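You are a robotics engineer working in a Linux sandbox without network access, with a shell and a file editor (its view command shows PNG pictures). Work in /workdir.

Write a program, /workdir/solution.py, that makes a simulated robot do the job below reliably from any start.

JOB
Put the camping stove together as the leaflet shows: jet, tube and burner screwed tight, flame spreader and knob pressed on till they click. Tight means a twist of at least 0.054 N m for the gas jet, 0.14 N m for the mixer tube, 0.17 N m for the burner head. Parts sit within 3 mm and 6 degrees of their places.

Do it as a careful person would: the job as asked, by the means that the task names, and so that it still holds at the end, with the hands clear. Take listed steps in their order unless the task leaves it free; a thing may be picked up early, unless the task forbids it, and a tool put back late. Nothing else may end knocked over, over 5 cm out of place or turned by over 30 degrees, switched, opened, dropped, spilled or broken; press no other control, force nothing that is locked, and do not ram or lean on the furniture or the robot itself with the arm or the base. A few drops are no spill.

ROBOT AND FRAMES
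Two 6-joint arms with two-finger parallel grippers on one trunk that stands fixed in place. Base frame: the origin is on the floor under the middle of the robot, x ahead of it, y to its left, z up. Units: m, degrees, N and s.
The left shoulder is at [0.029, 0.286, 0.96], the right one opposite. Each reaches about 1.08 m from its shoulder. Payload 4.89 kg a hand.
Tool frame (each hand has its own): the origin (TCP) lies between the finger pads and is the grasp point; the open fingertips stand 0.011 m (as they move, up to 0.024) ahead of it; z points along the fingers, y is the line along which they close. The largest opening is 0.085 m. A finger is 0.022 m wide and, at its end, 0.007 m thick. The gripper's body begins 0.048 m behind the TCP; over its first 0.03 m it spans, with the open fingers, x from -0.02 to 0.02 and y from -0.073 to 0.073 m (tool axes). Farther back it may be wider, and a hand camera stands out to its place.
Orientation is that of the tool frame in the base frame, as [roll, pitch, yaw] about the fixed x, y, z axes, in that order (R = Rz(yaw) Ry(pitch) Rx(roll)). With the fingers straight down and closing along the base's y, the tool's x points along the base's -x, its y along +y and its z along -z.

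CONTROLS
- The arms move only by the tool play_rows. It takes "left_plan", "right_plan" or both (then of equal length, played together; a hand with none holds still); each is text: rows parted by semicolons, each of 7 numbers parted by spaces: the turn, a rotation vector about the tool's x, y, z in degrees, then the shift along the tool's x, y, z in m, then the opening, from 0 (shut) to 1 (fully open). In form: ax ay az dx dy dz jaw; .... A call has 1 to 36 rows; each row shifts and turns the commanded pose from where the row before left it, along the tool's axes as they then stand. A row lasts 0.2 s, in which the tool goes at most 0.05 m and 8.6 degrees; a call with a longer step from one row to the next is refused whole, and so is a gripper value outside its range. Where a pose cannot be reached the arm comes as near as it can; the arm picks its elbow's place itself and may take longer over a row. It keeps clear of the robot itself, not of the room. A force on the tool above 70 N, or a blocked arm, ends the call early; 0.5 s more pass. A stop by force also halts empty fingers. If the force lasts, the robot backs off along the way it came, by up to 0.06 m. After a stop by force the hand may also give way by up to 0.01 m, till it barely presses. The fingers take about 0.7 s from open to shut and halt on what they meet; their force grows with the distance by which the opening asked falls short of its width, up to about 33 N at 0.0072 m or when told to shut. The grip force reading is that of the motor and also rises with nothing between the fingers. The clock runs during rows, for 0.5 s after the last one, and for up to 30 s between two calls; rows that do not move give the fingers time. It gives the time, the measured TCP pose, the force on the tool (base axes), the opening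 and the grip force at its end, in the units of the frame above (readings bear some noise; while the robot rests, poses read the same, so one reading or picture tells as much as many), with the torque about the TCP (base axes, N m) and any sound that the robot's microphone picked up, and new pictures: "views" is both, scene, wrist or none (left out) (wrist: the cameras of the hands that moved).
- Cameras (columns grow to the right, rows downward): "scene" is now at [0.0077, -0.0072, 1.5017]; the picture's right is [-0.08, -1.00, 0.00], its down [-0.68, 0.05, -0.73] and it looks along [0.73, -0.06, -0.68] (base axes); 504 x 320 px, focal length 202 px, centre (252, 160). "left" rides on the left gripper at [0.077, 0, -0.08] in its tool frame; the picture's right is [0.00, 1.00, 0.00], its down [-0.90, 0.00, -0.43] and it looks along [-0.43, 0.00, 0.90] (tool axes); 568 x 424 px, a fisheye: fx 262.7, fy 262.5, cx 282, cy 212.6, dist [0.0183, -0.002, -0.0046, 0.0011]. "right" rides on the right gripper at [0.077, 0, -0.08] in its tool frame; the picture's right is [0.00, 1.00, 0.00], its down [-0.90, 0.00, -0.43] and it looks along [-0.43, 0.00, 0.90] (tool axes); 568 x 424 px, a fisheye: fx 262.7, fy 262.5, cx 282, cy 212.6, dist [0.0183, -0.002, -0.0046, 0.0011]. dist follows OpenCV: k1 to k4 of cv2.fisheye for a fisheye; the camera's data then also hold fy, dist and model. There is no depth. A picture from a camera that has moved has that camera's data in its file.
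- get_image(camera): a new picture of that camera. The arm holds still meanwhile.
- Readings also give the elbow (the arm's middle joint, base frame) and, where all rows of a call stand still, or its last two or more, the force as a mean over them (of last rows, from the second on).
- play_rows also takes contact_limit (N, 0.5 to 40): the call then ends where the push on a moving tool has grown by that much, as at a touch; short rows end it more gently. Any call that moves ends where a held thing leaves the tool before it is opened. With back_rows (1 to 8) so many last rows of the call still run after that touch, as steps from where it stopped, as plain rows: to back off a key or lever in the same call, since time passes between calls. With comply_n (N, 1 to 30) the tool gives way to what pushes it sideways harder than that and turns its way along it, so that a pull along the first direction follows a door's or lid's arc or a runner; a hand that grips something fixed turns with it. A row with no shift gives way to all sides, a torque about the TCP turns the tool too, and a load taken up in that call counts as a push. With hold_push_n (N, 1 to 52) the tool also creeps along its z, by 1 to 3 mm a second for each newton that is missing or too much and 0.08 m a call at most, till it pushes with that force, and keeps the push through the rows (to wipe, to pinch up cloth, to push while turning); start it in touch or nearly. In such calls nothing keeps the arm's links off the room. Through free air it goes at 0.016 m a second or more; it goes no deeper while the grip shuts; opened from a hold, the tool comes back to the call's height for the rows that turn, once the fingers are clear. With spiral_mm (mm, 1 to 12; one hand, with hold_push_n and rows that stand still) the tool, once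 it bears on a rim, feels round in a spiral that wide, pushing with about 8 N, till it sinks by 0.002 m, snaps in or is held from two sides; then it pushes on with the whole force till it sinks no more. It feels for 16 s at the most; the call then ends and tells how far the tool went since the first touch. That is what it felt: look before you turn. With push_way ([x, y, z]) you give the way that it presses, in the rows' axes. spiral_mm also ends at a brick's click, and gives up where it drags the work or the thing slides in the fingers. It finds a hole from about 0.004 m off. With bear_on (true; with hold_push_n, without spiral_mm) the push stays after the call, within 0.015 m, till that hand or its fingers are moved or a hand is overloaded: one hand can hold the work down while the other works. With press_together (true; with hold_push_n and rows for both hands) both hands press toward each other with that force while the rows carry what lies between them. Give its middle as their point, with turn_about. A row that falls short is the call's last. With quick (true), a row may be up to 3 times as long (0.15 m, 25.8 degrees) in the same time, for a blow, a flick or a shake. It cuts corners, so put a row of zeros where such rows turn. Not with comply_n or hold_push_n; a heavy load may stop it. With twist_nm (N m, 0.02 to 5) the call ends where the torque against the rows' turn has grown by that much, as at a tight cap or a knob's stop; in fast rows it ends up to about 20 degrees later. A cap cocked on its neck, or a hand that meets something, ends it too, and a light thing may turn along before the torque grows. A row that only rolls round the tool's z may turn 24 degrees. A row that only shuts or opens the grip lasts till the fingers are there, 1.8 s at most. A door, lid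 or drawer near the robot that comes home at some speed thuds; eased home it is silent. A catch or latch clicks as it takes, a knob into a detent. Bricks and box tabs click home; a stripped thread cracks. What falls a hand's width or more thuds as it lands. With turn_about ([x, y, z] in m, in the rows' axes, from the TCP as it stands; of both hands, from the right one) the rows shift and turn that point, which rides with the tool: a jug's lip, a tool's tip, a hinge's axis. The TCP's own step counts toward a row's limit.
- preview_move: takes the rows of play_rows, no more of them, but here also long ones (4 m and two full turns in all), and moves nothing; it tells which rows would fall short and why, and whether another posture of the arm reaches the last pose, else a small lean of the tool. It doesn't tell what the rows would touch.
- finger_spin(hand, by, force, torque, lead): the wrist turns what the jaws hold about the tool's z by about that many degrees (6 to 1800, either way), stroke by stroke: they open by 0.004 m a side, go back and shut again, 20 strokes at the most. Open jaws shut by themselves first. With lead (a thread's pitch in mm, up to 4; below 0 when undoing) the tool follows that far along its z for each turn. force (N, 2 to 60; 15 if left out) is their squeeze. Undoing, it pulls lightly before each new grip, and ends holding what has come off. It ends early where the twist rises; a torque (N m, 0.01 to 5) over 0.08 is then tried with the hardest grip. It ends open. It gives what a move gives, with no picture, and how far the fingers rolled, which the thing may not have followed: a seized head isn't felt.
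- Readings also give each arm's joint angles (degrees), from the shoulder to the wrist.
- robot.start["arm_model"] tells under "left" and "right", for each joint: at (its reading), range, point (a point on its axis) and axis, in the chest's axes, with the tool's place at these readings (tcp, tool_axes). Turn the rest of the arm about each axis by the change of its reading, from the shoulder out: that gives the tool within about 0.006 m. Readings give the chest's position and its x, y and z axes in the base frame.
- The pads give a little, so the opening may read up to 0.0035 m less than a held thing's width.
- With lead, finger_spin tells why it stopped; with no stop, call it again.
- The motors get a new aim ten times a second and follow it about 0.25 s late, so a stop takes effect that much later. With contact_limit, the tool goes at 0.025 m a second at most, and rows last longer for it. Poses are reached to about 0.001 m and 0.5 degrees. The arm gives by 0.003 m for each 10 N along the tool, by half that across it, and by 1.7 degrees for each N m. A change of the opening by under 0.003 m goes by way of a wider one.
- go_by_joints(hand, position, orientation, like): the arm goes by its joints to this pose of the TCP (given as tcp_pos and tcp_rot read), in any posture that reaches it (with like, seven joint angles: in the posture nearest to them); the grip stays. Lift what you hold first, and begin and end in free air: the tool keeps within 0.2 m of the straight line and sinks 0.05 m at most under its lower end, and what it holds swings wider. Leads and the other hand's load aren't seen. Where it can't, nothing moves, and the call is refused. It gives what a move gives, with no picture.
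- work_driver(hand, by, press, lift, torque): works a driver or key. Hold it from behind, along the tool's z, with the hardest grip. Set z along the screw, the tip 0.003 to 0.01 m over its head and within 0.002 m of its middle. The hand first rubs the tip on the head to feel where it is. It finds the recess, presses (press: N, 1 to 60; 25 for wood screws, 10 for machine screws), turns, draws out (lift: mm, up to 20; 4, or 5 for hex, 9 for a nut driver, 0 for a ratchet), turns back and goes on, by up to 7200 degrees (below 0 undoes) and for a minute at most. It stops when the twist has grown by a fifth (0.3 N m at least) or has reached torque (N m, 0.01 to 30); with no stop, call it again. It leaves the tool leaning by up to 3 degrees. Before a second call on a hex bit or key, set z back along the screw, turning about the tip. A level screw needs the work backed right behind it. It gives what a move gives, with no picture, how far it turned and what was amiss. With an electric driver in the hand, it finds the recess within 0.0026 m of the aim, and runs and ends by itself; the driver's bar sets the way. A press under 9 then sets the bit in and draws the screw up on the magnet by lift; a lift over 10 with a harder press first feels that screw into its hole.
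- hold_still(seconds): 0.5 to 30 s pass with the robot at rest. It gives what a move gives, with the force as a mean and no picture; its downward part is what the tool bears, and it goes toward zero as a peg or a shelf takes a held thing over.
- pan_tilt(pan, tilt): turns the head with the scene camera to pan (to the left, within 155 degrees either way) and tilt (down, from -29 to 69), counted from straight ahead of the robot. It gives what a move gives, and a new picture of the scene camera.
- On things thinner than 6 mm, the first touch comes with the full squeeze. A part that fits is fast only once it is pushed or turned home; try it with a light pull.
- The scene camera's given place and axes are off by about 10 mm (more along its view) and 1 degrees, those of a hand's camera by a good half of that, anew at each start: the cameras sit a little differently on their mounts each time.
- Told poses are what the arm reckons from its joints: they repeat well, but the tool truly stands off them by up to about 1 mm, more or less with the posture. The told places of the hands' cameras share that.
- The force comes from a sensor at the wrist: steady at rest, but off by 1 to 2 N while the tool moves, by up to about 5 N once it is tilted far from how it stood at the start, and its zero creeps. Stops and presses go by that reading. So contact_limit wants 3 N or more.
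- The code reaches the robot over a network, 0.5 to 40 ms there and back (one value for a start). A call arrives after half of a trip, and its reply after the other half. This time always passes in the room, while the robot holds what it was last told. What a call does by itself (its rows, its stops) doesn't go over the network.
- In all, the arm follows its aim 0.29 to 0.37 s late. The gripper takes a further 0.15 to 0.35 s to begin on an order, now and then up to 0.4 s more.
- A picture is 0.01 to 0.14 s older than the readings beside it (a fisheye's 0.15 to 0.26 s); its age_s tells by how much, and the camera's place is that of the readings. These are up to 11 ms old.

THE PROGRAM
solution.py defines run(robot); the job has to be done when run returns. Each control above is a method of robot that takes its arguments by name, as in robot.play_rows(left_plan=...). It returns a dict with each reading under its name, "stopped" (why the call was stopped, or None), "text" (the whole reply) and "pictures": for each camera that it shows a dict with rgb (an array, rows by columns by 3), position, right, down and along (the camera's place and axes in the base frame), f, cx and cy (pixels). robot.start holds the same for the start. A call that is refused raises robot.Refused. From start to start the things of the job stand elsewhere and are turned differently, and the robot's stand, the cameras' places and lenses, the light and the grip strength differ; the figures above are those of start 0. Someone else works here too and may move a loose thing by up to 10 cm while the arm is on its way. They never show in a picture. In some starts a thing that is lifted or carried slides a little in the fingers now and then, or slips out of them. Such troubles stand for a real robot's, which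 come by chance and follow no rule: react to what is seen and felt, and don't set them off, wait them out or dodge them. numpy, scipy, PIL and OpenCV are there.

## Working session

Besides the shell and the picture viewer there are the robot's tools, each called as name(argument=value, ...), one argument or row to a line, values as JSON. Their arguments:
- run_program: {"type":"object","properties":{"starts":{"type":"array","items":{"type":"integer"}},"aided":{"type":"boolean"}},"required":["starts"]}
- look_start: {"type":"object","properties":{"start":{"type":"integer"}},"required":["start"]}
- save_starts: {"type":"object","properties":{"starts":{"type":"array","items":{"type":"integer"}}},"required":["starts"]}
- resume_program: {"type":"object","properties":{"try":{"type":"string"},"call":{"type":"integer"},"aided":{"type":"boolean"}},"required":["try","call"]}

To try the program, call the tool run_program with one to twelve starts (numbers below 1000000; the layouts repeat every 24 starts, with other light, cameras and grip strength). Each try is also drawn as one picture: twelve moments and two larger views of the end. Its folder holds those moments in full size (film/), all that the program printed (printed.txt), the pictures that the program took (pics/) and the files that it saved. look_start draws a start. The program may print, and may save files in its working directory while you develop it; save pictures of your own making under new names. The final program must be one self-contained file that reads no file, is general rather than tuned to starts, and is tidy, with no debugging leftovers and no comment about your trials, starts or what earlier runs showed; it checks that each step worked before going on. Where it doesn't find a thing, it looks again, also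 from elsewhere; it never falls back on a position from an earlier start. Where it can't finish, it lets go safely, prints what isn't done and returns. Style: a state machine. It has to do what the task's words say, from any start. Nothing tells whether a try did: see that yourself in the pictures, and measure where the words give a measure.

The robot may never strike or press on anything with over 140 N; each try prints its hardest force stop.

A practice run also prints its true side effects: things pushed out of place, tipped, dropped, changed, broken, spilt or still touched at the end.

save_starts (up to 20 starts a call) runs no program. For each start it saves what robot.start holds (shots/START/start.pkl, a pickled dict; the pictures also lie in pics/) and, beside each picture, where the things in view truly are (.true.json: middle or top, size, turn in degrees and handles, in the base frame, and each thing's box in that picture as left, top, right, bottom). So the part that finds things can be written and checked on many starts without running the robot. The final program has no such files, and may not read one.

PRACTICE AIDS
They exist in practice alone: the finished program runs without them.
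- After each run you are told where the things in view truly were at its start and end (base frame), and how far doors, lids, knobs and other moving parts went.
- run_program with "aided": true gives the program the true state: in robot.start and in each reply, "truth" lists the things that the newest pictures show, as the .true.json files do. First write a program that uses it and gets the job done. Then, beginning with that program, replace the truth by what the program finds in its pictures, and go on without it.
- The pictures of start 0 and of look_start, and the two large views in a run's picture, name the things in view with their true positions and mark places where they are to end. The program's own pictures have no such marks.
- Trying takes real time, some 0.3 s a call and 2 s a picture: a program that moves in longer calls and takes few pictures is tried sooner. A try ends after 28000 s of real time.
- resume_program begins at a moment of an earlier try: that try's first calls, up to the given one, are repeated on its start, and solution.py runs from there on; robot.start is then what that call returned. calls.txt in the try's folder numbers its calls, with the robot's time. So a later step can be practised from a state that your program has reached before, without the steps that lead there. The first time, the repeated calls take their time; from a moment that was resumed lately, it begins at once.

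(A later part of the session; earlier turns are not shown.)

```bash
cd /workdir/dev; sed -n 1,330p see.py
```

```text
# ---------------------------------------------------------------- finding things

BENCH_HEIGHT = 0.75
BENCH_X, BENCH_Y = (0.48, 1.2), (-0.6, 0.6)


def bench_grid(cell, z):
    x, y = np.meshgrid(np.arange(*BENCH_X, cell), np.arange(*BENCH_Y, cell), indexing='ij')
    return np.stack([x, y, np.full_like(x, z)], axis=-1)


def view_weights(views, grid):
    """Each view's share in the points of a grid; the nearest views count most."""
    weights = np.float32([view.shows(grid) / np.linalg.norm(grid - view.eye, axis=-1) ** 2 for view in views])
    return weights / (weights.sum(axis=0) + 1e-6)


def warmth_from_above(views, grid):
    return sum(weight * warmth(view.tone(view.project(grid))) for weight, view in zip(view_weights(views, grid), views))


def best_match(image, grid, pattern):
    """Where on the bench a pattern, given as a function of x and y, fits a top view best."""
    window = np.moveaxis(np.mgrid[-64:65, -64:65], 0, -1) * (grid[1, 0, 0] - grid[0, 0, 0])
    best = -np.inf, None, None
    for yaw in np.arange(-40, 41, 1.5):
        kernel = pattern(*np.moveaxis(window @ spin(yaw)[:2, :2], -1, 0))
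        kernel = (kernel > 0) / np.sum(kernel > 0) - (kernel < 0) / np.sum(kernel < 0)
        score = cv2.filter2D(image, -1, np.float32(kernel))
        if score.max() > best[0]:
            best = score.max(), grid[np.unravel_index(score.argmax(), score.shape)], spin(yaw)
    return best


def find_board(views):
    """The kit's board: a grey rectangle with wood all round it."""
    def pattern(x, y):
        outside = np.maximum(np.abs(x) - MAT_HALF[0], np.abs(y) - MAT_HALF[1])
        return outside * (np.abs(outside) < 0.03)

    grid = bench_grid(0.005, BENCH_HEIGHT)
    score, p, R = best_match(warmth_from_above(views, grid), grid, pattern)
    return Thing(MAT, p, R) if score > 0.15 else None


def find_leaflet(views, board):
    """The foot of the leaflet: white paper behind a strip of wood."""
    def pattern(x, y):
        return np.where((x > 0) & (np.abs(y) < 0.21), 1, -1) * (np.abs(x) < 0.014) * (np.abs(y) < 0.24)

    grid = bench_grid(0.004, board.p[2] - BOARD_THICKNESS)
    paper = ramp(warmth_from_above(views, grid), 0.5, 0.3) * (board.local(grid)[..., 0] > 0.13)
    _, p, R = best_match(paper, grid, pattern)
    return Thing(LEAFLET, p, R)


def calibrate(views, board):
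    """Finds where one camera truly sits on its hand; gives the board as that hand sees it."""
    mount, fingers = views[0].mount, Thing(OPEN_FINGERS)
    mat = Thing(MAT, board.p, board.R)
    spots = mat.world(lifted(np.mgrid[-0.11:0.11:0.02, -0.23:0.23:0.02].reshape(2, -1).T, 0))
    greys = np.vstack([view.tone(view.project(spots))[view.shows(spots)] for view in views])
    mount.grey = mount.grey * np.median(greys, axis=0)
    level = [0.002, 0.002, 0.005, 0.002, 0.002, 0.003]
    sights = [(view, mat, False) for view in views] + [(view, fingers, True) for view in views]
    adjust({mount: [0.005] * 6, mat: level}, sights, (4, 3, 2))
    pegs, base = Thing(PEGS, mat.p, mat.R), Thing(BASE, mat.world(np.array([0.005, 0, 0])), mat.R)
    sights += [(view, thing, False) for view in views for thing in (pegs, base)]
    adjust({mount: [0.005] * 6, mat: level, pegs: level, base: level}, sights, (3, 2, 2))
    return mat


def likeness(material, view, tone, grid, board):
    """How much a view's colours at a grid of points look like a material and unlike what lies behind, from 0 to 1."""
    red, blue = np.log(tone[..., 0] / tone[..., 1]), np.log(tone[..., 2] / tone[..., 1])
    light = np.log(tone.mean(axis=-1))
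    if material == 'brass':
        return ramp(-blue - 0.5 * red, 0.35, 0.6) * ramp(red, 0.8, 0.6)
    if material == 'red':
        return ramp(red + 0.3 * blue, 0.3, 0.7)
    if material == 'blue':
        return ramp(blue - red, 0.3, 0.8)
    if material == 'black':
        return ramp(light, -0.55, -1.0) * ramp(np.abs(red - blue), 0.7, 0.4)
    plain = ramp(red - blue, 0.52, 0.3) * ramp(red - blue, -0.15, -0.05)
    rays = grid - view.eye
    behind = view.eye + rays * (board.p[2] - view.eye[2]) / np.minimum(rays[..., 2:], -MM)
    on_mat = np.all(np.abs(board.local(behind)[..., :2]) < MAT_HALF + 2 * MM, axis=-1)
    if material == 'white':
        return plain * np.where(on_mat, ramp(red - blue, 0.03, 0.1), 1) * ramp(light, -0.35, 0.1)
    blur = 2 * MM / np.linalg.norm(grid[1, 0] - grid[0, 0])
    busy = cv2.GaussianBlur(np.abs(light - cv2.GaussianBlur(light, (0, 0), blur)), (0, 0), blur)
    busy = cv2.erode(cv2.dilate(busy, disc(round(blur))), disc(round(2.4 * blur)))
    unlike_mat = np.maximum(ramp(red - blue, 0.03, 0.1), ramp(busy, 0.02, 0.05))
    return plain * np.where(on_mat, unlike_mat, 1) * ramp(light, -1.2, -0.8)


class Window:
    """A square of cells that faces an eye. Its features: edge direction (two channels) and likeness."""

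    def __init__(self, eye, centre, cell, size):
        self.eye, self.centre, self.cell, self.size = eye, centre, cell, size
        self.axes, self.distance = axes_along(unit(centre - eye)), np.linalg.norm(centre - eye)

    def cells(self, points):
        q = (points - self.eye) @ self.axes
        return q[..., :2] / q[..., 2:] * self.distance / self.cell + self.size / 2

    def read(self, view, material, board):
        steps = (np.arange(2 * self.size) + 0.5 - self.size) * self.cell / 2
        grid = self.centre + steps[:, None, None] * self.axes[:, 0] + steps[:, None] * self.axes[:, 1]
        tone = view.tone(view.project(grid))
        edges = grain(tone, self.cell / 2 * view.focal[0] / self.distance)
        features = np.dstack([edges, likeness(material, view, tone, grid, board)]) * view.shows(grid)[..., None]
        return cv2.resize(np.float32(features), (self.size,) * 2, interpolation=cv2.INTER_AREA)

    def draw(self, thing):
        """What `read` should give for a thing, weighted so that their product is a score."""
        def splat(points, weights=None):
            return np.histogram2d(*self.cells(points).T, 2 * self.size, [(0, self.size)] * 2, weights=weights)[0]

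        points, tangents = thing.shape.edges(thing.local(self.eye), self.cell / 2)
        run = self.cells(thing.world(points + tangents * self.cell / 2)) - self.cells(thing.world(points))
        twice = (run @ (1, 1j)) ** 2 / (np.linalg.norm(run, axis=1) + 1e-9)
        edges = np.dstack([splat(thing.world(points), part) for part in (twice.real, twice.imag)])
        edges = cv2.GaussianBlur(edges, (0, 0), 1.3)
        inside = np.float32(splat(thing.skin(round(self.cell / 2, 4))) > 0)
        inside = cv2.morphologyEx(inside, cv2.MORPH_CLOSE, np.ones((3, 3)))
        around = cv2.dilate(inside, disc(6)) - inside
        colour = inside - around * inside.sum() / around.sum()
        features = np.dstack([edges / np.linalg.norm(edges), 0.6 * colour / np.linalg.norm(colour)])
        return cv2.resize(np.float32(features), (self.size,) * 2, interpolation=cv2.INTER_AREA) / 8


CELLS_TO_RIM, PATTERN_SIZE = 11, 28
DIRECTIONS = np.array([spin(turn) @ spin(tilt, 'y') @ UP for tilt in range(0, 181, 9)
                       for turn in np.linspace(0, 360, int(40 * np.sin(np.radians(tilt))) + 1, endpoint=False)])


@cache
def patterns(part):
    """How a part looks with its axis along each of the DIRECTIONS, in a window's axes."""
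    window = Window(-0.2 * UP, np.zeros(3), part.span / CELLS_TO_RIM, PATTERN_SIZE)
    drawn, result = {}, []
    for axis in DIRECTIONS:
        tilt, turn = round(np.degrees(np.arccos(axis[2]))), bearing(axis)
        if tilt not in drawn:
            drawn[tilt] = window.draw(part.posed(np.zeros(3), window.axes @ spin(tilt, 'y') @ UP))
        turning = cv2.getRotationMatrix2D((PATTERN_SIZE / 2 - 0.5,) * 2, turn, 1)
        turned = cv2.warpAffine(drawn[tilt], turning, (PATTERN_SIZE,) * 2)
        result.append((turned @ spin(2 * turn).T).ravel())
    return np.float32(result)


def best_views(views, point, count):
    """The nearest views that show the space round a point."""
    cloud = point + 0.015 * DIRECTIONS[::20]
    return sorted((view for view in views if view.shows(cloud).mean() > 0.6),
                  key=lambda view: np.linalg.norm(view.eye - point) / view.shows(cloud).mean())[:count]


def search(part, views, spot, radius, board):
    """Likely poses of a part near a spot, with its lowest point at that height or up to a board's thickness lower."""
    cell = part.span / CELLS_TO_RIM
    table, drop = spot[2] - BOARD_THICKNESS, part.drop(DIRECTIONS)
    sideways = np.arange(-radius, radius, cell)
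    heights = np.arange(drop.min() - MM, drop.max() + 0.015, max(cell, 0.0015))
    middles = np.stack(np.meshgrid(spot[0] + sideways, spot[1] + sideways, table + heights), axis=-1).reshape(-1, 3)
    total = np.zeros((len(DIRECTIONS), len(middles)), np.float32)
    for view in views:
        shifts = 2 * int((radius + 0.008) / cell) + 1
        window = Window(view.eye, middles.mean(axis=0), cell, PATTERN_SIZE + shifts - 1)
        features = window.read(view, part.material, board)
        patches = np.lib.stride_tricks.sliding_window_view(features, (PATTERN_SIZE, PATTERN_SIZE, 3))
        nearest = np.argmax(DIRECTIONS @ window.axes @ DIRECTIONS.T, axis=1)
        scores = patterns(part)[nearest] @ patches.reshape(shifts ** 2, -1).T
        corners = np.int32(np.round(window.cells(middles) - PATTERN_SIZE / 2))
        total += scores[:, np.clip(corners, 0, shifts - 1) @ (shifts, 1)]
    total *= np.abs(middles[:, 2] - drop[:, None] - table - 0.0065) < 0.0085
    best, found = total.max(axis=1), []
    while len(found) < 6:
        k = best.argmax()
        found.append((best[k] / len(views), part.posed(middles[total[k].argmax()], DIRECTIONS[k])))
        best[DIRECTIONS @ DIRECTIONS[k] > 0.85] = -1
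    return found


def score(thing, views, board):
    """How well the pictures bear out a thing's place."""
    windows = [Window(view.eye, thing.middle, thing.shape.span / CELLS_TO_RIM / 1.5, 42) for view in views]
    return np.mean([np.sum(window.read(view, thing.shape.material, board) * window.draw(thing)) / 1.5
                    for window, view in zip(windows, views)])


def clashes(thing, other):
    """Whether a part can't be there, because another thing is."""
    if other.shape.material == thing.shape.material and JET not in (thing.shape, other.shape):
        if np.linalg.norm(thing.middle - other.middle) < max(thing.shape.radius, other.shape.radius):
            return True
    return other.shape.holds(other.local(thing.skin(2 * MM))).mean() > 0.12


class TopView:
    """The table round the board as some views show it."""

    CELL = 0.002

    def __init__(self, views, board):
        self.views, self.board = views, board
        self.grid = board.p + np.moveaxis(np.mgrid[-0.28:0.24:self.CELL, -0.48:0.48:self.CELL, 0:1:1], 0, -1)[:, :, 0]
        tones = [view.tone(view.project(self.grid)) for view in views]
        self.layers = list(zip(views, tones, view_weights(views, self.grid)))
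        wood = np.uint8(sum(weight * warmth(tone) for _, tone, weight in self.layers) > 0.45)
        wood[np.all(np.abs(board.local(self.grid)[..., :2]) < MAT_HALF + 0.006, axis=-1)] = 1
        pieces = cv2.connectedComponents(cv2.morphologyEx(wood, cv2.MORPH_OPEN, np.ones((7, 7))))[1]
        outline = cv2.convexHull(cv2.findNonZero(np.uint8(pieces == pieces[tuple(self.cells(board.p))])))
        seen_twice = sum(weight > 0 for _, _, weight in self.layers) > 1
        self.table = cv2.fillConvexPoly(np.zeros_like(wood), outline, 1) * seen_twice

    def cells(self, points):
        cells = np.int32((points[..., :2] - self.grid[0, 0, :2]) / self.CELL + 0.5)
        return np.clip(cells, 0, np.subtract(self.grid.shape[:2], 1))

    def candidates(self, part, others):
        """Spots where the colours suggest a part."""
        like = sum(weight * likeness(part.material, view, tone, self.grid, self.board)
                   for view, tone, weight in self.layers)
        taken = np.zeros_like(self.table)
        for other in others:
            taken[tuple(self.cells(other.skin(4 * MM if other.shape is LEAFLET else 2 * MM)).T)] = 1
        free = self.table * (1 - cv2.dilate(cv2.morphologyEx(taken, cv2.MORPH_CLOSE, np.ones((7, 7))), np.ones((3, 3))))
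        inner, outer = (cv2.GaussianBlur(like * free, (0, 0), size * part.radius / self.CELL) for size in (0.7, 1.6))
        peaks, spots = (inner - outer) * free, []
        while len(spots) < 10 and peaks.max() > 0.03:
            spots.append(self.grid[np.unravel_index(peaks.argmax(), peaks.shape)])
            peaks[np.linalg.norm(self.grid - spots[-1], axis=-1) < 0.012 + part.radius] = 0
        return spots


def ground(board, points):
    """The height of the board or the table under points."""
    on_board = np.all(np.abs(board.local(points)[..., :2]) < BOARD_HALF, axis=-1)
    return board.p[2] - BOARD_THICKNESS * ~on_board


def resting(part, spot, tilt=0, way=0):
    axis = spin(way) @ spin(tilt, 'y') @ UP
    return part.posed(spot + part.drop(axis) * UP, axis)


def as_it_faces(thing, views):
    """Turns a spreader over where the pictures have its stem on top: its disc alone fits either way up."""
    if thing.shape is SPREADER and angle_between(thing.axis, UP) < 30:
        turned = thing.moved(turn=180 * thing.R[:, 0], about=thing.world(SPREADER.band.mean() * UP))
        if fitted(Thing(SPREADER_STEM, turned.p, turned.R), views, [0.7 * MM] * 3 + [0.02] * 3, (2, 2))[1] > 0.115:
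            return turned
    return thing


def refine(thing, views, board):
    """Fits a guess to the pictures, freely and as it would rest on level ground; gives the best after its score."""
    part = thing.shape
    fits = [(0, *fitted(thing, views, [0.003] * 3 + [0.15] * 3, (3, 2, 2)))]
    for tilt, bonus in ((0, 0.025), (part.lying, 0.015), (180, 0.005)):
        if abs(angle_between(thing.axis, UP) - tilt) < 30:
            level = resting(part, np.append(thing.middle[:2], ground(board, thing.middle)), tilt, bearing(thing.axis))
            fits.append((bonus, *fitted(level, views, [0.003, 0.003, 0.0007, FIXED, FIXED, 0.15], (4, 3, 2, 2))))
    value, fit = best_of([(score(fit, views, board) + bonus + 0.4 * (share - 0.35), fit) for bonus, fit, share in fits])
    return value, as_it_faces(fit, views)


def polish(fit, views, board):
    """Tries the neighbours of a tilted part's fit, till none is better."""
    while fit[1] and abs(fit[1].axis[2]) < 0.999:
        value, thing = fit
        starts = [thing.moved(shift=way * 2 * MM) for way in (*thing.R.T, *-thing.R.T)]
        starts += [thing.moved(turn=way * 7, about=thing.middle) for way in (*thing.R.T[:2], *-thing.R.T[:2])]
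        fit = best_of([fit] + [refine(start, views, board) for start in starts])
        if fit[0] < value + 0.01:
            break
    return fit


def guesses(part, spots, views, board, others):
    """Fitted places for a part near these (spot, radius) pairs, after their scores."""
    rough = []
    for spot, radius in spots:
        seen = best_views(views, spot, 6)
        if len(seen) > 1:
            found = [(value, thing, seen) for value, thing in search(part, seen, spot, radius, board)]
            rough += [(value, thing, seen) for value, thing, _ in found
                      if value > 0.75 * found[0][0] and not any(clashes(thing, other) for other in others)]
    least = 0.6 * max([0.2] + [value for value, _, _ in rough])
    rough.sort(key=lambda guess: -guess[0])
    return [refine(thing, seen, board) for value, thing, seen in rough[:16] if value > least]


def laid_flat(thing, spot, way):
    """A fallen support on level ground, with the same face up and its head this way from the spot."""
    R = spin(way) @ spin(90, 'y') @ spin(np.copysign(90, thing.R[2, 1]))
    return Thing(FALLEN_SUPPORT, spot + SUPPORT.width / 2 * UP - R @ SUPPORT.middle, R)


def refine_fallen(thing, views, board):
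    """Fits a fallen support to the pictures, as flat on the ground if it nearly is; gives it after its score."""
    free, share = fitted(thing, views, [0.003] * 3 + [0.1] * 3, (4, 3, 3, 2, 2, 2))
    flat = laid_flat(free, np.append(free.middle[:2], ground(board, free.middle)), bearing(free.axis))
    points = free.skin(4 * MM)
    if np.abs(points - flat.skin(4 * MM)).max() < 3 * MM:
        return share + 0.02, fitted(flat, views, [0.003, 0.003, FIXED, FIXED, FIXED, 0.05], (2, 2))[0]
    return share - 0.2 * np.any(points[:, 2] < ground(board, points) - 4 * MM), free


def fallen_supports(views, board, spot, reach):
    """Places of supports that lie within reach (x, y) of a spot, flat or propped up, after their scores."""
    cell, rise, margin, levels = 2 * MM, 3 * MM, 32, 22
    size = np.int32(2 * np.array(reach) / cell)
    corner = np.append(spot[:2] - reach, board.p[2] - BOARD_THICKNESS + rise / 2)
    cells = np.mgrid[-margin:size[0] + margin, -margin:size[1] + margin, 0:1]
    grid = corner + np.moveaxis(cells, 0, -1)[:, :, 0] * cell
    layers = []     # for each height and each way that an edge may run, how clearly the pictures have one
    for level in (grid + k * rise * UP for k in range(levels)):
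        edges = sum(weight[..., None] * grain(view.tone(view.project(level)))
                    for weight, view in zip(view_weights(views, level), views))
        edges = cv2.GaussianBlur(np.float32(edges), (0, 0), 0.9)
        layers.append([np.minimum(edges @ np.float32(heading(2 * way)[:2]), 0.25) for way in range(0, 180, 15)])
    outline = [(p, b - a) for a, b in PLATE.sides for p in along(a, b, 7)]
    rim, runs = (np.insert(np.vstack(rows), 1, 0, axis=1) for rows in zip(*outline))
```

```bash
cd /workdir/dev; sed -n '331,361p;404,420p;466,600p' see.py
```

```text
    best, which, tried = np.zeros(size), np.zeros(size, int), []
    for yaw, pitch, roll in product(range(0, 360, 5), range(74, 107, 8), (65, 90, 115, 245, 270, 295)):
        R = spin(yaw) @ spin(pitch, 'y') @ spin(roll)
        points = (rim * MM - SUPPORT.middle) @ R.T
        drop = -points[:, 2].min()
        marks = np.column_stack([(points[:, 2] + drop) / rise, bearing(runs @ R.T) / 15, points[:, :2] / cell + margin])
        for lowest in range(9) if drop < MM else (0, 4):
            total = sum(layers[min(lowest + k, levels - 1)][way % 12][i:i + size[0], j:j + size[1]]
                        for k, way, i, j in marks.round().astype(int)) / len(rim)
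            better = total > best
            best[better], which[better] = total[better], len(tried)
            tried.append((lowest * rise + drop, R))
    found = []
    while len(found) < 20 and best.max() > 0:
        i, j = np.unravel_index(best.argmax(), size)
        height, R = tried[which[i, j]]
        thing = Thing(FALLEN_SUPPORT, corner + (i * cell, j * cell, height) - R @ SUPPORT.middle, R)
        if seen := best_views(views, thing.middle, 6):
            share, thing = refine_fallen(thing, seen, board)
            found.append((share + 3 * (best.max() - 0.2), thing))
        best[max(i - 3, 0):i + 4, max(j - 3, 0):j + 4] = 0
    return found


def standing(thing, views):
    """Fits a support to the pictures in a holder or a slot, where it may lean; gives it after its share of edges."""
    starts = [thing.moved(turn=(x, y, 0)) for x, y in product((-2.2, 0, 2.2), repeat=2)]
    fits = [fitted(start, views, [0.5 * MM] * 3 + [0.02, 0.02, 0.04], (8, 5, 3, 2, 2)) for start in starts]
    return best_of([(share, fit) for fit, share in fits])



    def find_stove(self, views):
        """Looks for the base where it was, and all over the board for its three dark legs."""
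        def pattern(x, y):
            legs = BASE.holds(np.dstack([x, y, np.full_like(x, 6 * MM)]))
            return np.where(legs, 1, -1) * (np.abs(np.hypot(x, y) - 0.06) < 0.03)

        grid = bench_grid(0.002, self.board.p[2] + 0.01)
        light = sum(weight * view.tone(view.project(grid)).mean(axis=-1)
                    for weight, view in zip(view_weights(views, grid), views))
        _, p, R = best_match(ramp(light, 0.9, 0.5) * (ground(self.board, grid) == self.board.p[2]), grid, pattern)
        places = filter(None, (Thing(stove_shape(self.done), p, R), self.stove))
        self.fit_stove([(place, best_views(views, place.p + 0.015 * UP, 6)) for place in places], reach=0.016)

    def refit_stove(self, views):
        self.fit_stove([(self.stove, views)], reach=0.01)


    def is_seated(self, step, place, views, doubt):
        """Whether close views show a part at this place on the stove. With each doubt, less will do."""
        least = max(0.64 - 0.04 * doubt, 0.45) * step.usual
        if step.part is SUPPORT:
            return standing(place, views)[0] > max(least, standing(place.moved(6 * MM * UP), views)[0])
        covers = [solid.placed(place.see(self.stove)) for solid in self.stove.shape.bulk]
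        goal = Thing(Shape(*step.part.solids, covers=covers), place.p, place.R)
        fits = [fitted(goal.moved(rise * MM * UP), views, [0.7 * MM, 0.7 * MM, MM, 0.03, 0.03, 0.02], (3, 2, 2))
                for rise in ((0,) if step.part is JET else (0, 4, 8))]
        seen = best_of([(share + 0.02 * (k == 0), thing) for k, (thing, share) in enumerate(fits)])[1]
        seen = as_it_faces(Thing(step.part, seen.p, seen.R), views)
        return (np.linalg.norm(seen.p - goal.p) < 2.7 * MM and angle_between(seen.axis, UP) < 5
                and score(seen, views, self.board) > least)

    def spots_on_stove(self, part):
        """Spots for a part that has fallen on the stove or against it."""
        skin, spots = self.stove.skin(4 * MM), []
        for spot in self.stove.world(lifted(np.mgrid[-4:5, -4:5].reshape(2, -1).T * 0.022, 0)):
            near = skin[np.linalg.norm((skin - spot)[:, :2], axis=1) < part.radius + 0.012]
            if len(near):
                spots += [np.append(spot[:2], z) for z in np.arange(spot[2], near[:, 2].max() + 0.013, 0.015)]
        return spots

    def misgiving(self, thing):
        return 0.08 * sum(np.linalg.norm(thing.middle - place) < 0.01 for place in self.refuted)

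    def find_supports(self, views):
        """Looks for the supports that are still loose: in the holders and the slots, and then all over the table."""
        steps, found = STEPS[len(self.done):], []
        for stand in self.holders + [self.stove.carry(step.place(step.seat)) for step in steps]:
            seen = best_views(views, stand.middle, 6)
            value, thing = best_of([standing(thing, seen) for thing in (stand, stand.moved(turn=180 * UP)) if seen])
            if value > 0.19:
                found.append((value + 0.1, thing))
        if len(found) < len(steps) or self.refuted:
            found += fallen_supports(views, self.board, self.board.p, (0.24, 0.44))
        things = []
        for value, thing in sorted(found, key=lambda guess: self.misgiving(guess[1]) - guess[0]):
            apart = all(np.linalg.norm(thing.middle - other.middle) > 0.015 for other in things)
            if value > 0.12 and apart and len(things) < len(steps):
                things.append(thing)
        slot = self.stove.carry(steps[0].place(steps[0].seat))
        self.loose = dict(zip(steps, sorted(things, key=lambda thing: np.linalg.norm(thing.middle - slot.middle))))

    def find_parts(self, views, strayed):
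        """Looks all over the table for the loose round parts; for that of the step `strayed` also on the stove."""
        top, before = TopView(views, self.board), self.loose
        self.loose = {step: thing for step, thing in before.items() if not step.part.round}
        for group in self.SEARCH_ORDER:
            found, others = [], self.things()
            for step in STEPS:
                if step.part in group and step not in self.done:
                    spots = top.candidates(step.part, others) + ([self.under(before[step])] if step in before else [])
                    spots += self.spots_on_stove(step.part) if step is strayed else []
                    bowls = [other for other in others if step.part is JET and other.shape in (DISH, GUARD)]
                    spots = [(spot, 0.012) for spot in spots] + [(self.under(bowl), 0.02) for bowl in bowls]
                    for value, thing in guesses(step.part, spots, views, self.board, others):
                        found.append((value / step.part.usual - self.misgiving(thing), step, thing))
            for value, step, thing in sorted(found, key=lambda guess: -guess[0]):
                taken = step in self.loose or any(clashes(thing, other) for other in self.things())
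                if value > 0.35 and not taken:
                    self.loose[step] = thing
```

```bash
sleep 200; cat /tmp/g8.txt; cd /workdir; sh dev/build.sh debug.py; awk 'length>120' dev/head.py dev/shapes.py dev/kit.py dev/view.py dev/see.py dev/motion.py dev/plan.py dev/job.py
```

```text
20 (26, 56) gas jet tilt 90 [72 16  5] x 952 [(9.7, 'sl', 90), (7.5, 'si', 90), 7.5] 44s
26 (26, 52) air collar tilt 90 [209 212   2] x 1089 [None] 45s
30 (21, 26) gas jet tilt 90 [-5 42  6] x 874 [None] 41s
76 (25, 39) flame spreader tilt 40 [ 45 -24   9] x 876 [None] 31s
94 (21, 7) gas jet tilt 90 [-36  30   5] x 793 [None] 47s
2187 ../solution.py
```

run_program(
  starts=[69,93,66,80,85,94],
  aided=true,
)

```text
start 69: the program ran to its end; ended at 1407 s after 685 calls; force stops 0; side effects: none; picture: runs/031_start69/film.png
truly, at the start (base frame, m): pot support middle [0.832, -0.161, 0.805], turned 180.0 degrees; pot support middle [0.832, -0.213, 0.805], turned 180.0 degrees; pot support middle [0.832, -0.265, 0.805], turned 180.0 degrees; priming dish middle [0.651, 0.268, 0.744], turned 127.0 degrees; wick ring middle [0.741, 0.227, 0.745], turned -132.0 degrees; air collar middle [0.861, 0.125, 0.758], turned -78.0 degrees; wind guard middle [0.616, 0.136, 0.749], turned 11.0 degrees; gas jet middle [0.635, 0.054, 0.746], turned -108.0 degrees; mixer tube middle [0.805, 0.23, 0.763], turned -77.0 degrees; burner head middle [0.686, -0.274, 0.766], turned 63.0 degrees; flame spreader middle [0.61, -0.234, 0.751], turned -2.0 degrees; valve knob middle [0.617, -0.126, 0.749], turned 18.0 degrees
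truly, at the end (base frame, m): pot support middle [0.752, -0.09, 0.816], turned -128.0 degrees; pot support middle [0.761, -0.01, 0.816], turned 112.0 degrees; pot support middle [0.825, -0.058, 0.816], turned -8.0 degrees; priming dish middle [0.779, -0.053, 0.771], turned 101.0 degrees; wick ring middle [0.779, -0.053, 0.774], turned -107.0 degrees; air collar middle [0.779, -0.053, 0.791], turned -98.0 degrees; wind guard middle [0.779, -0.052, 0.822], turned -6.0 degrees; mixer tube middle [0.779, -0.053, 0.804], turned -103.0 degrees; burner head middle [0.779, -0.053, 0.83], turned 49.0 degrees; flame spreader middle [0.779, -0.053, 0.847], turned 13.0 degrees; valve knob middle [0.702, -0.041, 0.783], turned 22.0 degrees
The stove is put together.

start 93: the program ran to its end; ended at 1529 s after 734 calls; force stops 0; side effects: none; picture: runs/031_start93/film.png
truly, at the start (base frame, m): pot support middle [0.832, -0.161, 0.805], turned 180.0 degrees; pot support middle [0.832, -0.213, 0.805], turned 180.0 degrees; pot support middle [0.832, -0.265, 0.805], turned 180.0 degrees; priming dish middle [0.651, 0.268, 0.744], turned 127.0 degrees; wick ring middle [0.741, 0.227, 0.745], turned -132.0 degrees; air collar middle [0.861, 0.125, 0.758], turned -78.0 degrees; wind guard middle [0.616, 0.136, 0.749], turned 11.0 degrees; gas jet middle [0.635, 0.054, 0.746], turned -108.0 degrees; mixer tube middle [0.805, 0.23, 0.763], turned -77.0 degrees; burner head middle [0.686, -0.274, 0.766], turned 63.0 degrees; flame spreader middle [0.61, -0.234, 0.751], turned -2.0 degrees; valve knob middle [0.617, -0.126, 0.749], turned 18.0 degrees; stove base middle [0.774, -0.05, 0.77], turned -90.0 degrees; stove kit board middle [0.775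, -0.05, 0.754], turned -90.0 degrees
truly, at the end (base frame, m): pot support middle [0.754, -0.095, 0.816], turned -123.0 degrees; pot support middle [0.755, -0.015, 0.816], turned 118.0 degrees; pot support middle [0.824, -0.057, 0.816], turned -3.0 degrees; priming dish middle [0.777, -0.055, 0.771], turned 111.0 degrees; wick ring middle [0.777, -0.055, 0.774], turned 81.0 degrees; air collar middle [0.777, -0.055, 0.791], turned -102.0 degrees; wind guard middle [0.777, -0.055, 0.822], turned -4.0 degrees; mixer tube middle [0.778, -0.055, 0.804], turned -100.0 degrees; burner head middle [0.778, -0.055, 0.83], turned 58.0 degrees; flame spreader middle [0.778, -0.055, 0.847], turned 9.0 degrees; valve knob middle [0.7, -0.052, 0.783], turned 16.0 degrees
inspect: the mixer tube is no longer where it was
The stove is put together.

start 66: the program ran to its end; ended at 1520 s after 823 calls; force stops 0; side effects: none; picture: runs/031_start66/film.png
truly, at the start (base frame, m): pot support middle [0.932, -0.111, 0.805], turned 180.0 degrees; pot support middle [0.932, -0.163, 0.805], turned 180.0 degrees; pot support middle [0.932, -0.215, 0.805], turned 180.0 degrees; priming dish middle [0.978, 0.207, 0.755], turned 171.0 degrees; wick ring middle [0.761, 0.147, 0.756], turned -24.0 degrees; air collar middle [0.916, 0.301, 0.747], turned 81.0 degrees; wind guard middle [0.79, 0.249, 0.76], turned 19.0 degrees; gas jet middle [0.869, 0.248, 0.76], turned 123.0 degrees; mixer tube middle [0.703, 0.163, 0.763], turned 50.0 degrees; burner head middle [0.724, -0.175, 0.757], turned -93.0 degrees; flame spreader middle [0.842, -0.213, 0.762], turned 123.0 degrees; valve knob middle [0.965, -0.285, 0.749], turned 151.0 degrees
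truly, at the end (base frame, m): pot support middle [0.861, 0.04, 0.816], turned 119.0 degrees; pot support middle [0.929, 0.0, 0.816], turned -1.0 degrees; pot support middle [0.86, -0.04, 0.816], turned -121.0 degrees; priming dish middle [0.883, 0.0, 0.771], turned 161.0 degrees; wick ring middle [0.883, 0.0, 0.774], turned -35.0 degrees; air collar middle [0.883, 0.0, 0.791], turned 47.0 degrees; wind guard middle [0.883, 0.0, 0.822], turned -7.0 degrees; mixer tube middle [0.883, 0.0, 0.804], turned 43.0 degrees; burner head middle [0.883, 0.0, 0.83], turned 14.0 degrees; flame spreader middle [0.883, 0.0, 0.847], turned 124.0 degrees; valve knob middle [0.805, 0.002, 0.783], turned 173.0 degrees; door middle [0.25, -0.672, 0.999], turned to 0.0 degrees (shut 0.0, open 100.0)
truly, parts that move: door turns from 0 (shut) to 100 (open) degrees: 0 at the start, 0 to 0 on the way, 0 at the end
The stove is put together.

start 80: the program ran to its end; ended at 1971 s after 989 calls; force stops 0; side effects: none; picture: runs/031_start80/film.png
truly, at the start (base frame, m): pot support middle [0.932, -0.211, 0.805], turned 180.0 degrees; pot support middle [0.932, -0.263, 0.805], turned 180.0 degrees; pot support middle [0.932, -0.315, 0.805], turned 180.0 degrees; priming dish middle [0.817, 0.233, 0.744], turned -107.0 degrees; wick ring middle [0.717, -0.081, 0.745], turned 123.0 degrees; air collar middle [0.962, 0.199, 0.747], turned 165.0 degrees; wind guard middle [0.809, 0.027, 0.76], turned -3.0 degrees; mixer tube middle [0.703, 0.089, 0.763], turned 175.0 degrees; burner head middle [0.914, -0.406, 0.755], turned 18.0 degrees; flame spreader middle [0.821, -0.397, 0.751], turned 111.0 degrees; valve knob middle [0.863, -0.261, 0.76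], turned 58.0 degrees
truly, at the end (base frame, m): pot support middle [0.855, -0.14, 0.816], turned -120.0 degrees; pot support middle [0.858, -0.061, 0.816], turned 120.0 degrees; pot support middle [0.925, -0.102, 0.816], turned 0.0 degrees; priming dish middle [0.879, -0.101, 0.771], turned -133.0 degrees; wick ring middle [0.879, -0.101, 0.774], turned 115.0 degrees; air collar middle [0.879, -0.101, 0.791], turned 45.0 degrees; wind guard middle [0.878, -0.101, 0.822], turned 56.0 degrees; mixer tube middle [0.879, -0.101, 0.804], turned 158.0 degrees; burner head middle [0.879, -0.101, 0.83], turned -30.0 degrees; flame spreader middle [0.879, -0.101, 0.847], turned 134.0 degrees; valve knob middle [0.801, -0.101, 0.783], turned -78.0 degrees; door middle [0.25, -0.772, 0.999], turned to 0.0 degrees (shut 0.0, open 100.0)
truly, parts that move: door turns from 0 (shut) to 100 (open) degrees: 0 at the start, 0 to 0 on the way, 0 at the end
insert: left arm: stopped in row 9 (left hand): the held thing left the tool; the commanded pose is now the measured one
insert: right arm: stopped in row 13 (right hand): the held thing left the tool; the commanded pose is now the measured one
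The stove is put together.

start 85: the program ran to its end; ended at 1317 s after 658 calls; force stops 0; side effects: none; picture: runs/031_start85/film.png
truly, at the start (base frame, m): pot support middle [0.932, -0.211, 0.805], turned 180.0 degrees; pot support middle [0.932, -0.263, 0.805], turned 180.0 degrees; pot support middle [0.932, -0.315, 0.805], turned 180.0 degrees; priming dish middle [0.8, 0.105, 0.755], turned -90.0 degrees; wick ring middle [0.748, -0.112, 0.756], turned -142.0 degrees; air collar middle [0.998, 0.116, 0.758], turned -54.0 degrees; wind guard middle [0.925, 0.18, 0.749], turned -64.0 degrees; gas jet middle [0.801, 0.11, 0.757], turned 2.0 degrees; mixer tube middle [0.946, 0.04, 0.774], turned -103.0 degrees; burner head middle [0.714, -0.011, 0.755], turned -147.0 degrees; flame spreader middle [0.995, -0.051, 0.762], turned 155.0 degrees; valve knob middle [0.868, -0.345, 0.76], turned 158.0 degrees
truly, at the end (base frame, m): pot support middle [0.858, -0.142, 0.816], turned -121.0 degrees; pot support middle [0.858, -0.061, 0.816], turned 119.0 degrees; pot support middle [0.926, -0.103, 0.816], turned -1.0 degrees; priming dish middle [0.88, -0.101, 0.771], turned -110.0 degrees; wick ring middle [0.88, -0.101, 0.774], turned -153.0 degrees; wind guard middle [0.88, -0.101, 0.822], turned -37.0 degrees; mixer tube middle [0.88, -0.101, 0.804], turned -110.0 degrees; burner head middle [0.88, -0.101, 0.83], turned 177.0 degrees; flame spreader middle [0.88, -0.101, 0.847], turned 169.0 degrees; valve knob middle [0.802, -0.1, 0.783], turned 173.0 degrees; door middle [0.25, -0.772, 0.999], turned to 0.0 degrees (shut 0.0, open 100.0)
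truly, parts that move: door turns from 0 (shut) to 100 (open) degrees: 0 at the start, 0 to 0 on the way, 0 at the end
The stove is put together.

start 94: the program ran to its end; ended at 1387 s after 660 calls; force stops 0; side effects: none; picture: runs/031_start94/film.png
truly, at the start (base frame, m): pot support middle [0.882, -0.161, 0.805], turned 180.0 degrees; pot support middle [0.882, -0.213, 0.805], turned 180.0 degrees; pot support middle [0.882, -0.265, 0.805], turned 180.0 degrees; priming dish middle [0.683, 0.178, 0.751], turned 84.0 degrees; wick ring middle [0.804, 0.129, 0.756], turned -37.0 degrees; air collar middle [0.868, 0.241, 0.747], turned -117.0 degrees; wind guard middle [0.907, 0.104, 0.76], turned -90.0 degrees; gas jet middle [0.861, 0.181, 0.76], turned -170.0 degrees; mixer tube middle [0.949, -0.084, 0.774], turned 1.0 degrees; burner head middle [0.817, -0.213, 0.766], turned -65.0 degrees; flame spreader middle [0.644, 0.05, 0.751], turned 136.0 degrees; valve knob middle [0.936, -0.298, 0.76], turned -122.0 degrees; stove base middle [0.824, -0.05, 0.77], turned -90.0 degrees; stove kit board middle [0.825, -0.05, 0.754], turned -90.0 degrees
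truly, at the end (base frame, m): pot support middle [0.807, -0.091, 0.816], turned -120.0 degrees; pot support middle [0.805, -0.01, 0.816], turned 120.0 degrees; pot support middle [0.875, -0.049, 0.816], turned 1.0 degrees; priming dish middle [0.828, -0.05, 0.771], turned 56.0 degrees; wick ring middle [0.828, -0.05, 0.774], turned -64.0 degrees; air collar middle [0.828, -0.05, 0.791], turned -139.0 degrees; wind guard middle [0.828, -0.05, 0.822], turned -108.0 degrees; mixer tube middle [0.828, -0.05, 0.804], turned 3.0 degrees; burner head middle [0.828, -0.05, 0.83], turned -80.0 degrees; flame spreader middle [0.828, -0.05, 0.847], turned 53.0 degrees; valve knob middle [0.75, -0.05, 0.783], turned 160.0 degrees; door middle [0.2, -0.722, 0.999], turned to 0.0 degrees (shut 0.0, open 100.0)
truly, parts that move: door turns from 0 (shut) to 100 (open) degrees: 0 at the start, 0 to 0 on the way, 0 at the end
The stove is put together.
```

```bash
cd /workdir/dev; export OMP_NUM_THREADS=1 OPENBLAS_NUM_THREADS=1; cat /tmp/g8.txt | tail -1
for s in 69 93; do echo == $s; grep -E "^@|plan |refit|TROUBLE|SLID" ../runs/031_start$s/log.txt | awk '/gas jet/&&!a{a=1} /mixer tube/{a=0} a' | cut -c1-190 | head -24; done; for s in 69 93; do grep "  stove" ../runs/031_start$s/log.txt | awk '{print $2,$3,$4,$6,$7}' | uniq | tr '\n' ';' | cut -c1-1200; echo; done; cat tw.sh; cat g14.py | head -30
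```

```text
114 (21, 28) burner head tilt 180 [-47 -24  14] x 833 [None] 39s
== 69
@choose #100 gas jet left
  plan rough None
@inspect #100 gas jet left
  refit True [635.87  53.39 746.08] tilt 90 score 0.99 sh 0.26 ([0.635, 0.054, 0.746], 90)
  plan left c5.9 tilt 0/0 roll -15/26 open 25/25 held [ 1.92  2.72 20.49] to ('down', array([670.56,  57.82, 757.69]), 90)
@pick #107 gas jet left
@set_down #116 gas jet left
@choose #125 gas jet left
  plan rough None
@inspect #125 gas jet left
  refit True [674.94  49.9  756.58] tilt 90 score 1.00 sh 0.28 ([0.675, 0.05, 0.757], 90)
  plan right c9.3 tilt 50/40 roll 46/-84 open 25/19 held [-1.77 -0.   31.11] to 0
  plan left c6.7 tilt 1/0 roll 23/-140 open 25/25 held [11.25  0.   21.49] to ('down', array([679.81,  41.8 , 757.69]), 90)
@pick #132 gas jet left
@set_down #141 gas jet left
@choose #150 gas jet left
  plan rough left c6.4 tilt 54/36 roll -141/-4 open 25/25 held [ 0.61  0.   32.59] to 0
@inspect #150 gas jet left
  refit True [675.78  50.4  756.74] tilt 90 score 1.00 sh 0.29 ([0.676, 0.05, 0.757], 90)
  plan left c7.1 tilt 54/36 roll -144/-4 open 25/25 held [ 0.61  0.   34.09] to 0
@pick #157 gas jet left
@insert #167 gas jet left
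@check #187 gas jet left
@screw #194 gas jet left
== 93
@choose #103 gas jet left
  plan rough None
@inspect #103 gas jet left
  refit True [635.59  53.33 746.2 ] tilt 90 score 0.90 sh 0.28 ([0.635, 0.054, 0.746], 90)
  plan left c6.0 tilt 1/0 roll -16/26 open 25/25 held [ 1.92  2.72 21.49] to ('down', array([670.5 ,  57.49, 757.94]), 90)
@pick #110 gas jet left
@set_down #116 gas jet left
@choose #125 gas jet left
  plan rough None
@inspect #125 gas jet left
  refit True [676.82  50.5  756.99] tilt 90 score 1.06 sh 0.30 ([0.677, 0.051, 0.757], 90)
  plan right c9.2 tilt 50/40 roll 46/8 open 25/19 held [-1.77 -0.   31.11] to 0
  plan left c6.7 tilt 1/0 roll 24/-140 open 25/25 held [11.25  0.   21.49] to ('down', array([679.75,  41.47, 757.94]), 90)
@pick #132 gas jet left
@set_down #141 gas jet left
@choose #150 gas jet left
  plan rough left c6.4 tilt 54/36 roll -141/-4 open 25/25 held [ 0.61  0.   32.59] to 0
@inspect #150 gas jet left
  refit True [676.76  49.14 756.7 ] tilt 90 score 1.08 sh 0.30 ([0.676, 0.049, 0.757], 90)
  plan left c6.9 tilt 62/28 roll -146/-25 open 25/25 held [-3.72  0.   31.42] to 0
@pick #157 gas jet left
@insert #167 gas jet left
@check #188 gas jet left
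@screw #195 gas jet left
[780.18 -50.11 750.77] -0.1 share;[780.35 -50.09 751.83] -0.1 share;[780.2 -50.17 751.54] -0.0 share;[780.25 -50.05 751.65] -0.1 share;[780.26 -50.06 751.38] -0.0 share;[781.16 -50.31 751.24] -0.2 share;[780.66 -50.21 751.47] 0.0 share;[780.64 -50.51 751.41] -0.3 share;[780.58 -50.38 751.59] -0.3 share;[780.17 -50.69 751.36] -0.5 share;[780.87 -51.04 751.32] -0.8 share;[780.66 -50.89 751.54] -0.9 share;[780.56 -50.91 751.18] -0.8 share;[780.65 -51.05 751.85] -1.0 share;[780.76 -50.99 751.43] -0.8 share;[780.35 -51.17 751.15] -0.9 share;[780.43 -50.63 751.14] -1.1 share;[779.55 -52.94 750.94] -8.5 share;[779.41 -53.2 751.16] -8.5 share;[779.4 -53.01 750.73] -8.5 share;[779.31 -52.99 751.76] -8.4 share;[779.82 -52.61 751.08] -8.5 share;[779.36 -53.02 750.98] -8.4 share;[779.4 -53.06 751.41] -8.5 share;[779.23 -53.07 750.96] -8.6 share;[779.72 -52.83 751.18] -8.5 share;[779.43 -53.06 750.96] -8.3 share;[779.36 -52.75 751.07] -8.3 share;

[780.21 -50.43 751.6 yaw -0.0;[779.52 -50.38 751.67] -0.2 share;[779.84 -50.35 751.59] -0.0 share;[779.9 -50.22 751.86] -0.1 share;[779.76 -50.46 751.57] -0.1 share;[779.9 -50.37 751.77] -0.1 share;[779.14 -50.17 751.49] 0.1 share;[779.65 -50.38 751.5 yaw 0.1;[779.82 -50.62 751.59] 0.0 share;[779.61 -50.37 751.76] 0.1 share;[779.77 -50.72 751.42] 0.1 share;[780.07 -50.79 751.41] -0.1 share;[780.07 -50.67 751.49] -0.1 share;[780.05 -50.68 751.6 yaw -0.1;[779.87 -50.93 751.73] -0.1 share;[780.15 -50.8 751.42] -0.1 share;[780.37 -50.34 750.84] -0.0 share;[780.5 -50.31 750.65] 0.1 share;[778.12 -54.79 750.97] -2.4 share;[777.69 -54.96 750.78] -2.4 share;[777.85 -55.19 750.9 yaw -2.4;[777.89 -54.84 751.33] -2.5 share;[778.05 -55.19 751.22] -2.4 share;[778. -55.25 751. yaw -2.5;[777.89 -55.46 751.04] -2.4 share;[777.7 -55.51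 750.71] -2.5 share;[778.64 -55.52 750.81] -2.7 share;[778.39 -55. 750.95] -2.2 share;[777.75 -55.35 751.54] -2.1 share;

awk -v p="^@screw.*$3" '$0~p{f=1} /^@(check|recover)/{f=0} f' ../runs/0$1_start$2/log.txt | sed -E 's/stopped in row [0-9]* \(.* hand\): the torque grew by the amount asked/TW/' | grep -B1 -E "hold=" | grep -v '^--' | sed -E 's/ *#([0-9]*) . [0-9.]* (n[0-9]*) (.*) p=[^,]*,[^,]*,([^ ]*) r=[^,]*,[^,]*,([^ ]*) F=([^ ]*) Tz=([^ ]*) w=([^ ]*)/\2 \4 \5 F\6 T\7 \8/' | tail -$4 | paste - - -; echo
import re,glob,os
for d in sorted(glob.glob('/workdir/runs/02[145679]_start*')):
    L=open(d+'/log.txt').read().split('\n'); cur=None; out=[]
    for l in L+['@end']:
        if l.startswith('@'):
            if cur and cur['rows']:
                r=cur['rows']; out.append(f"{cur['p'][:4]} n{len(r):3d} dz{(r[0][0]-min(x[0] for x in r))*1000:4.1f} T{max(x[1] for x in r):.2f}")
            cur=dict(p=l.split()[3],rows=[]) if l.startswith('@screw') else None
        elif cur and ' n3 hold=' in l:
            cur['rows'].append((float(re.search(r'p=\S+,\S+,(\S+)',l)[1]),float(re.search(r'Tz=(\S+)',l)[1])))
    if out: print(os.path.basename(d),' | '.join(out))
```

View /workdir/runs/031_start69/film.png

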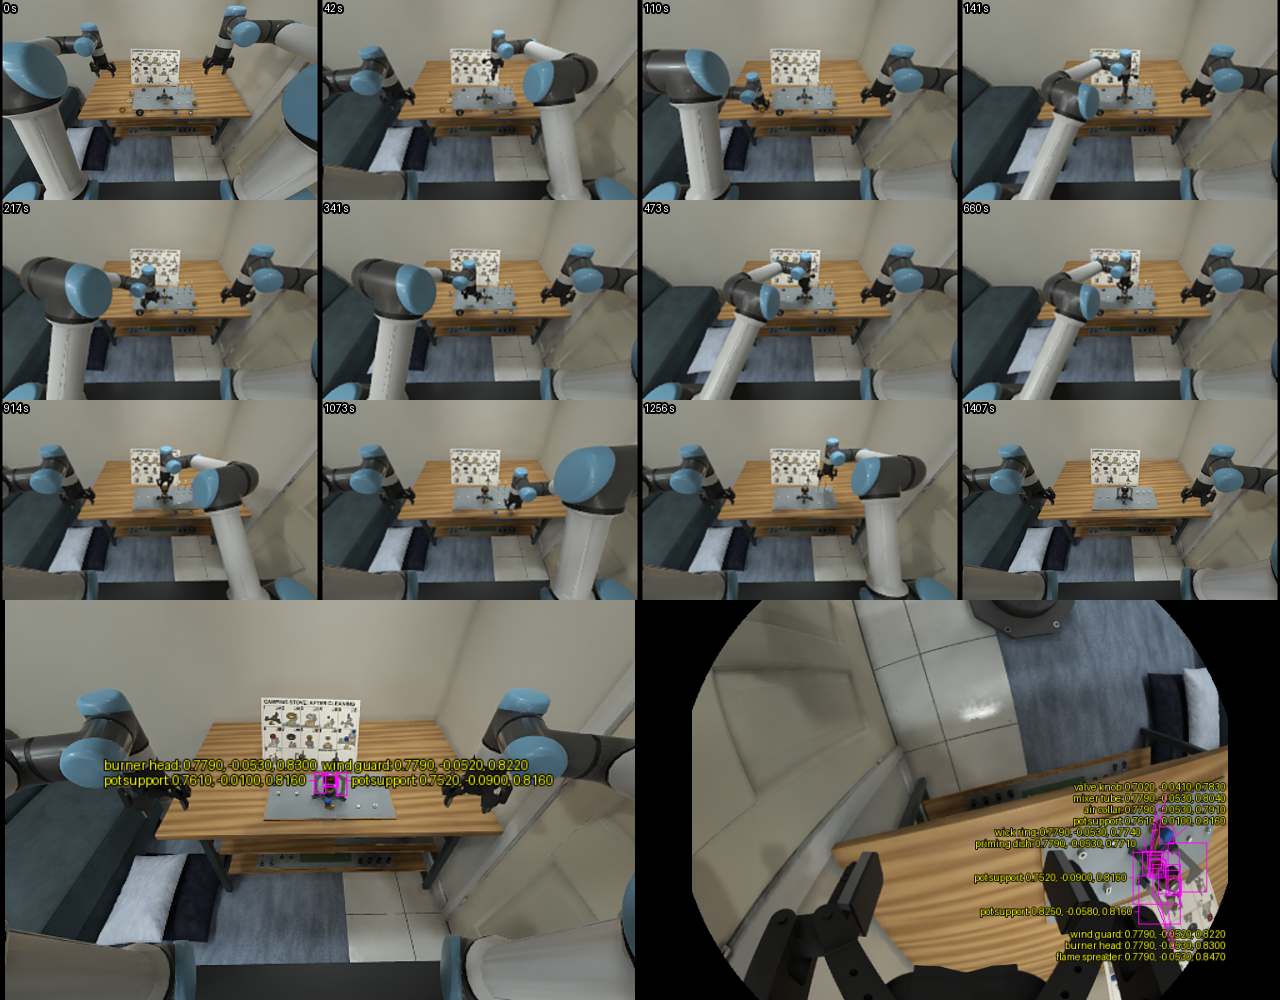

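```bash
cd /workdir/dev; export OMP_NUM_THREADS=1 OPENBLAS_NUM_THREADS=1; sed -i 's/02\[145679\]_start/03[01]_start/' g14.py; python g14.py; sh tw.sh 31 69 head 24; sh tw.sh 31 93 head 24;  grep -E "^@|  stove|strokes" ../runs/031_start69/log.txt | awk '/burner head/&&!a{a=1} /flame/{a=0} a' | cut -c1-120
```

```text
030_start14 jet n  2 dz 0.0 T0.11 | tube n  4 dz 0.2 T0.26 | head n  9 dz 0.5 T0.36
030_start18 jet n  1 dz 0.0 T0.07 | tube n 11 dz11.3 T0.13
030_start22 jet n  6 dz 0.2 T0.16 | tube n 13 dz11.6 T0.25 | head n  9 dz 0.4 T0.28
030_start7 jet n  6 dz 0.8 T0.11 | tube n 11 dz10.9 T0.22 | head n 14 dz 2.2 T0.24
030_start8 jet n  2 dz 0.1 T0.08 | tube n 12 dz 3.5 T0.25 | head n  9 dz 0.8 T0.28
031_start66 jet n  6 dz 0.6 T0.18 | tube n 22 dz 9.7 T0.23 | head n  9 dz 1.1 T0.37
031_start69 jet n  6 dz 0.2 T0.09 | tube n 12 dz 9.3 T0.22 | head n  9 dz 0.5 T0.31
031_start80 jet n  6 dz 0.6 T0.10 | tube n 13 dz11.8 T0.27 | head n  8 dz 1.3 T0.31
031_start85 jet n  7 dz 0.2 T0.20 | tube n 11 dz 3.0 T0.25 | head n 10 dz 0.4 T0.33
031_start93 jet n  5 dz 0.2 T0.11 | tube n 12 dz 9.2 T0.27 | head n  9 dz 0.9 T0.25
031_start94 jet n  7 dz 0.4 T0.19 | tube n  7 dz 1.6 T0.19 | head n  9 dz 0.3 T0.31
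n1 0.8582 -10.9 F0.3,1.4,1.9 T-0.01 0.0377  	n36 0.8574 48.9 F3.6,1.2,5.6 T0.03 0.0377  	n1 0.8573 -11.1 F0.6,-0.4,0.9 T0.02 0.0377  
n36 0.8566 48.9 F-5.1,-1.7,4.6 T0.04 0.0377  	n1 0.8575 -10.8 F0.3,-1.1,1.3 T0.0 0.0377  	n36 0.8562 49.4 F-5.3,4.5,4.6 T0.03 0.0367  
n1 0.8562 -10.7 F1.6,4.0,1.7 T0.02 0.0372  	n36 0.8557 148.6 F-0.3,1.4,0.7 T-0.09 0.0367 TW 	n3 0.8552 146.0 F-4.4,-1.6,18.1 T0.1 0.0367  
n3 0.8551 143.0 F-4.2,-0.5,17.2 T0.14 0.0367  	n3 0.855 140.2 F-3.7,-0.6,17.7 T0.14 0.0367  	n3 0.8549 137.0 F-3.6,-1.0,17.2 T0.17 0.0367  
n3 0.8548 134.3 F-3.6,-0.7,17.7 T0.2 0.0367  	n3 0.8548 131.5 F-1.0,-0.5,16.5 T0.21 0.0367  	n3 0.8548 128.3 F-0.4,-0.3,19.6 T0.23 0.0367  
n3 0.8547 125.5 F-0.5,-0.3,19.4 T0.26 0.0367  	n3 0.8547 122.5 F-1.0,-0.2,17.4 T0.31 0.0367  	

n1 0.8582 -9.6 F-0.6,0.3,-0.2 T0.0 0.0381  	n36 0.8575 50.2 F-1.3,-0.5,3.6 T0.02 0.0381  	n1 0.8575 -9.7 F-0.6,-0.4,0.4 T0.0 0.0381  
n36 0.8567 50.4 F-0.9,-2.2,4.4 T0.02 0.0381  	n1 0.8571 -9.7 F-0.6,-0.1,0.3 T-0.01 0.0381  	n36 0.8562 50.6 F1.8,0.8,3.2 T0.01 0.0381  
n1 0.8562 -9.7 F-0.6,-0.2,-0.1 T-0.03 0.0381  	n36 0.8557 168.9 F0.1,-0.2,1.5 T-0.1 0.0381 TW 	n3 0.8554 166.7 F-3.3,-2.3,15.7 T0.01 0.0381  
n3 0.8548 163.4 F-3.6,-2.1,16.4 T-0.02 0.0376  	n3 0.8547 160.9 F-1.2,-1.4,18.0 T0.1 0.0376  	n3 0.8546 157.4 F-0.8,-0.9,18.2 T0.13 0.0376  
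n3 0.8546 154.7 F-0.6,-1.3,16.7 T0.16 0.0376  	n3 0.8545 152.0 F-1.7,-2.4,18.0 T0.2 0.0376  	n3 0.8545 148.6 F-1.3,-1.8,18.4 T0.2 0.0376  
n3 0.8545 145.8 F-1.0,-1.0,18.8 T0.2 0.0376  	n3 0.8545 143.0 F-1.3,-1.8,18.4 T0.25 0.0376  	

@choose #398 burner head left
@inspect #399 burner head right
@pick #406 burner head right
@insert #413 burner head right
  stove [780.35 -51.17 751.15] yaw -0.9 share 0.37 ([0.774, -0.051, 0.77], -91.0)
@check #425 burner head right
  stove [780.43 -50.63 751.14] yaw -1.1 share 0.34 ([0.775, -0.05, 0.77], -91.0)
@screw #432 burner head right
  strokes ('right', 0, -151, np.int64(300), np.float64(0.049))
@check #476 burner head right
  stove [779.55 -52.94 750.94] yaw -8.5 share 0.34 ([0.774, -0.052, 0.77], -98.0)
```

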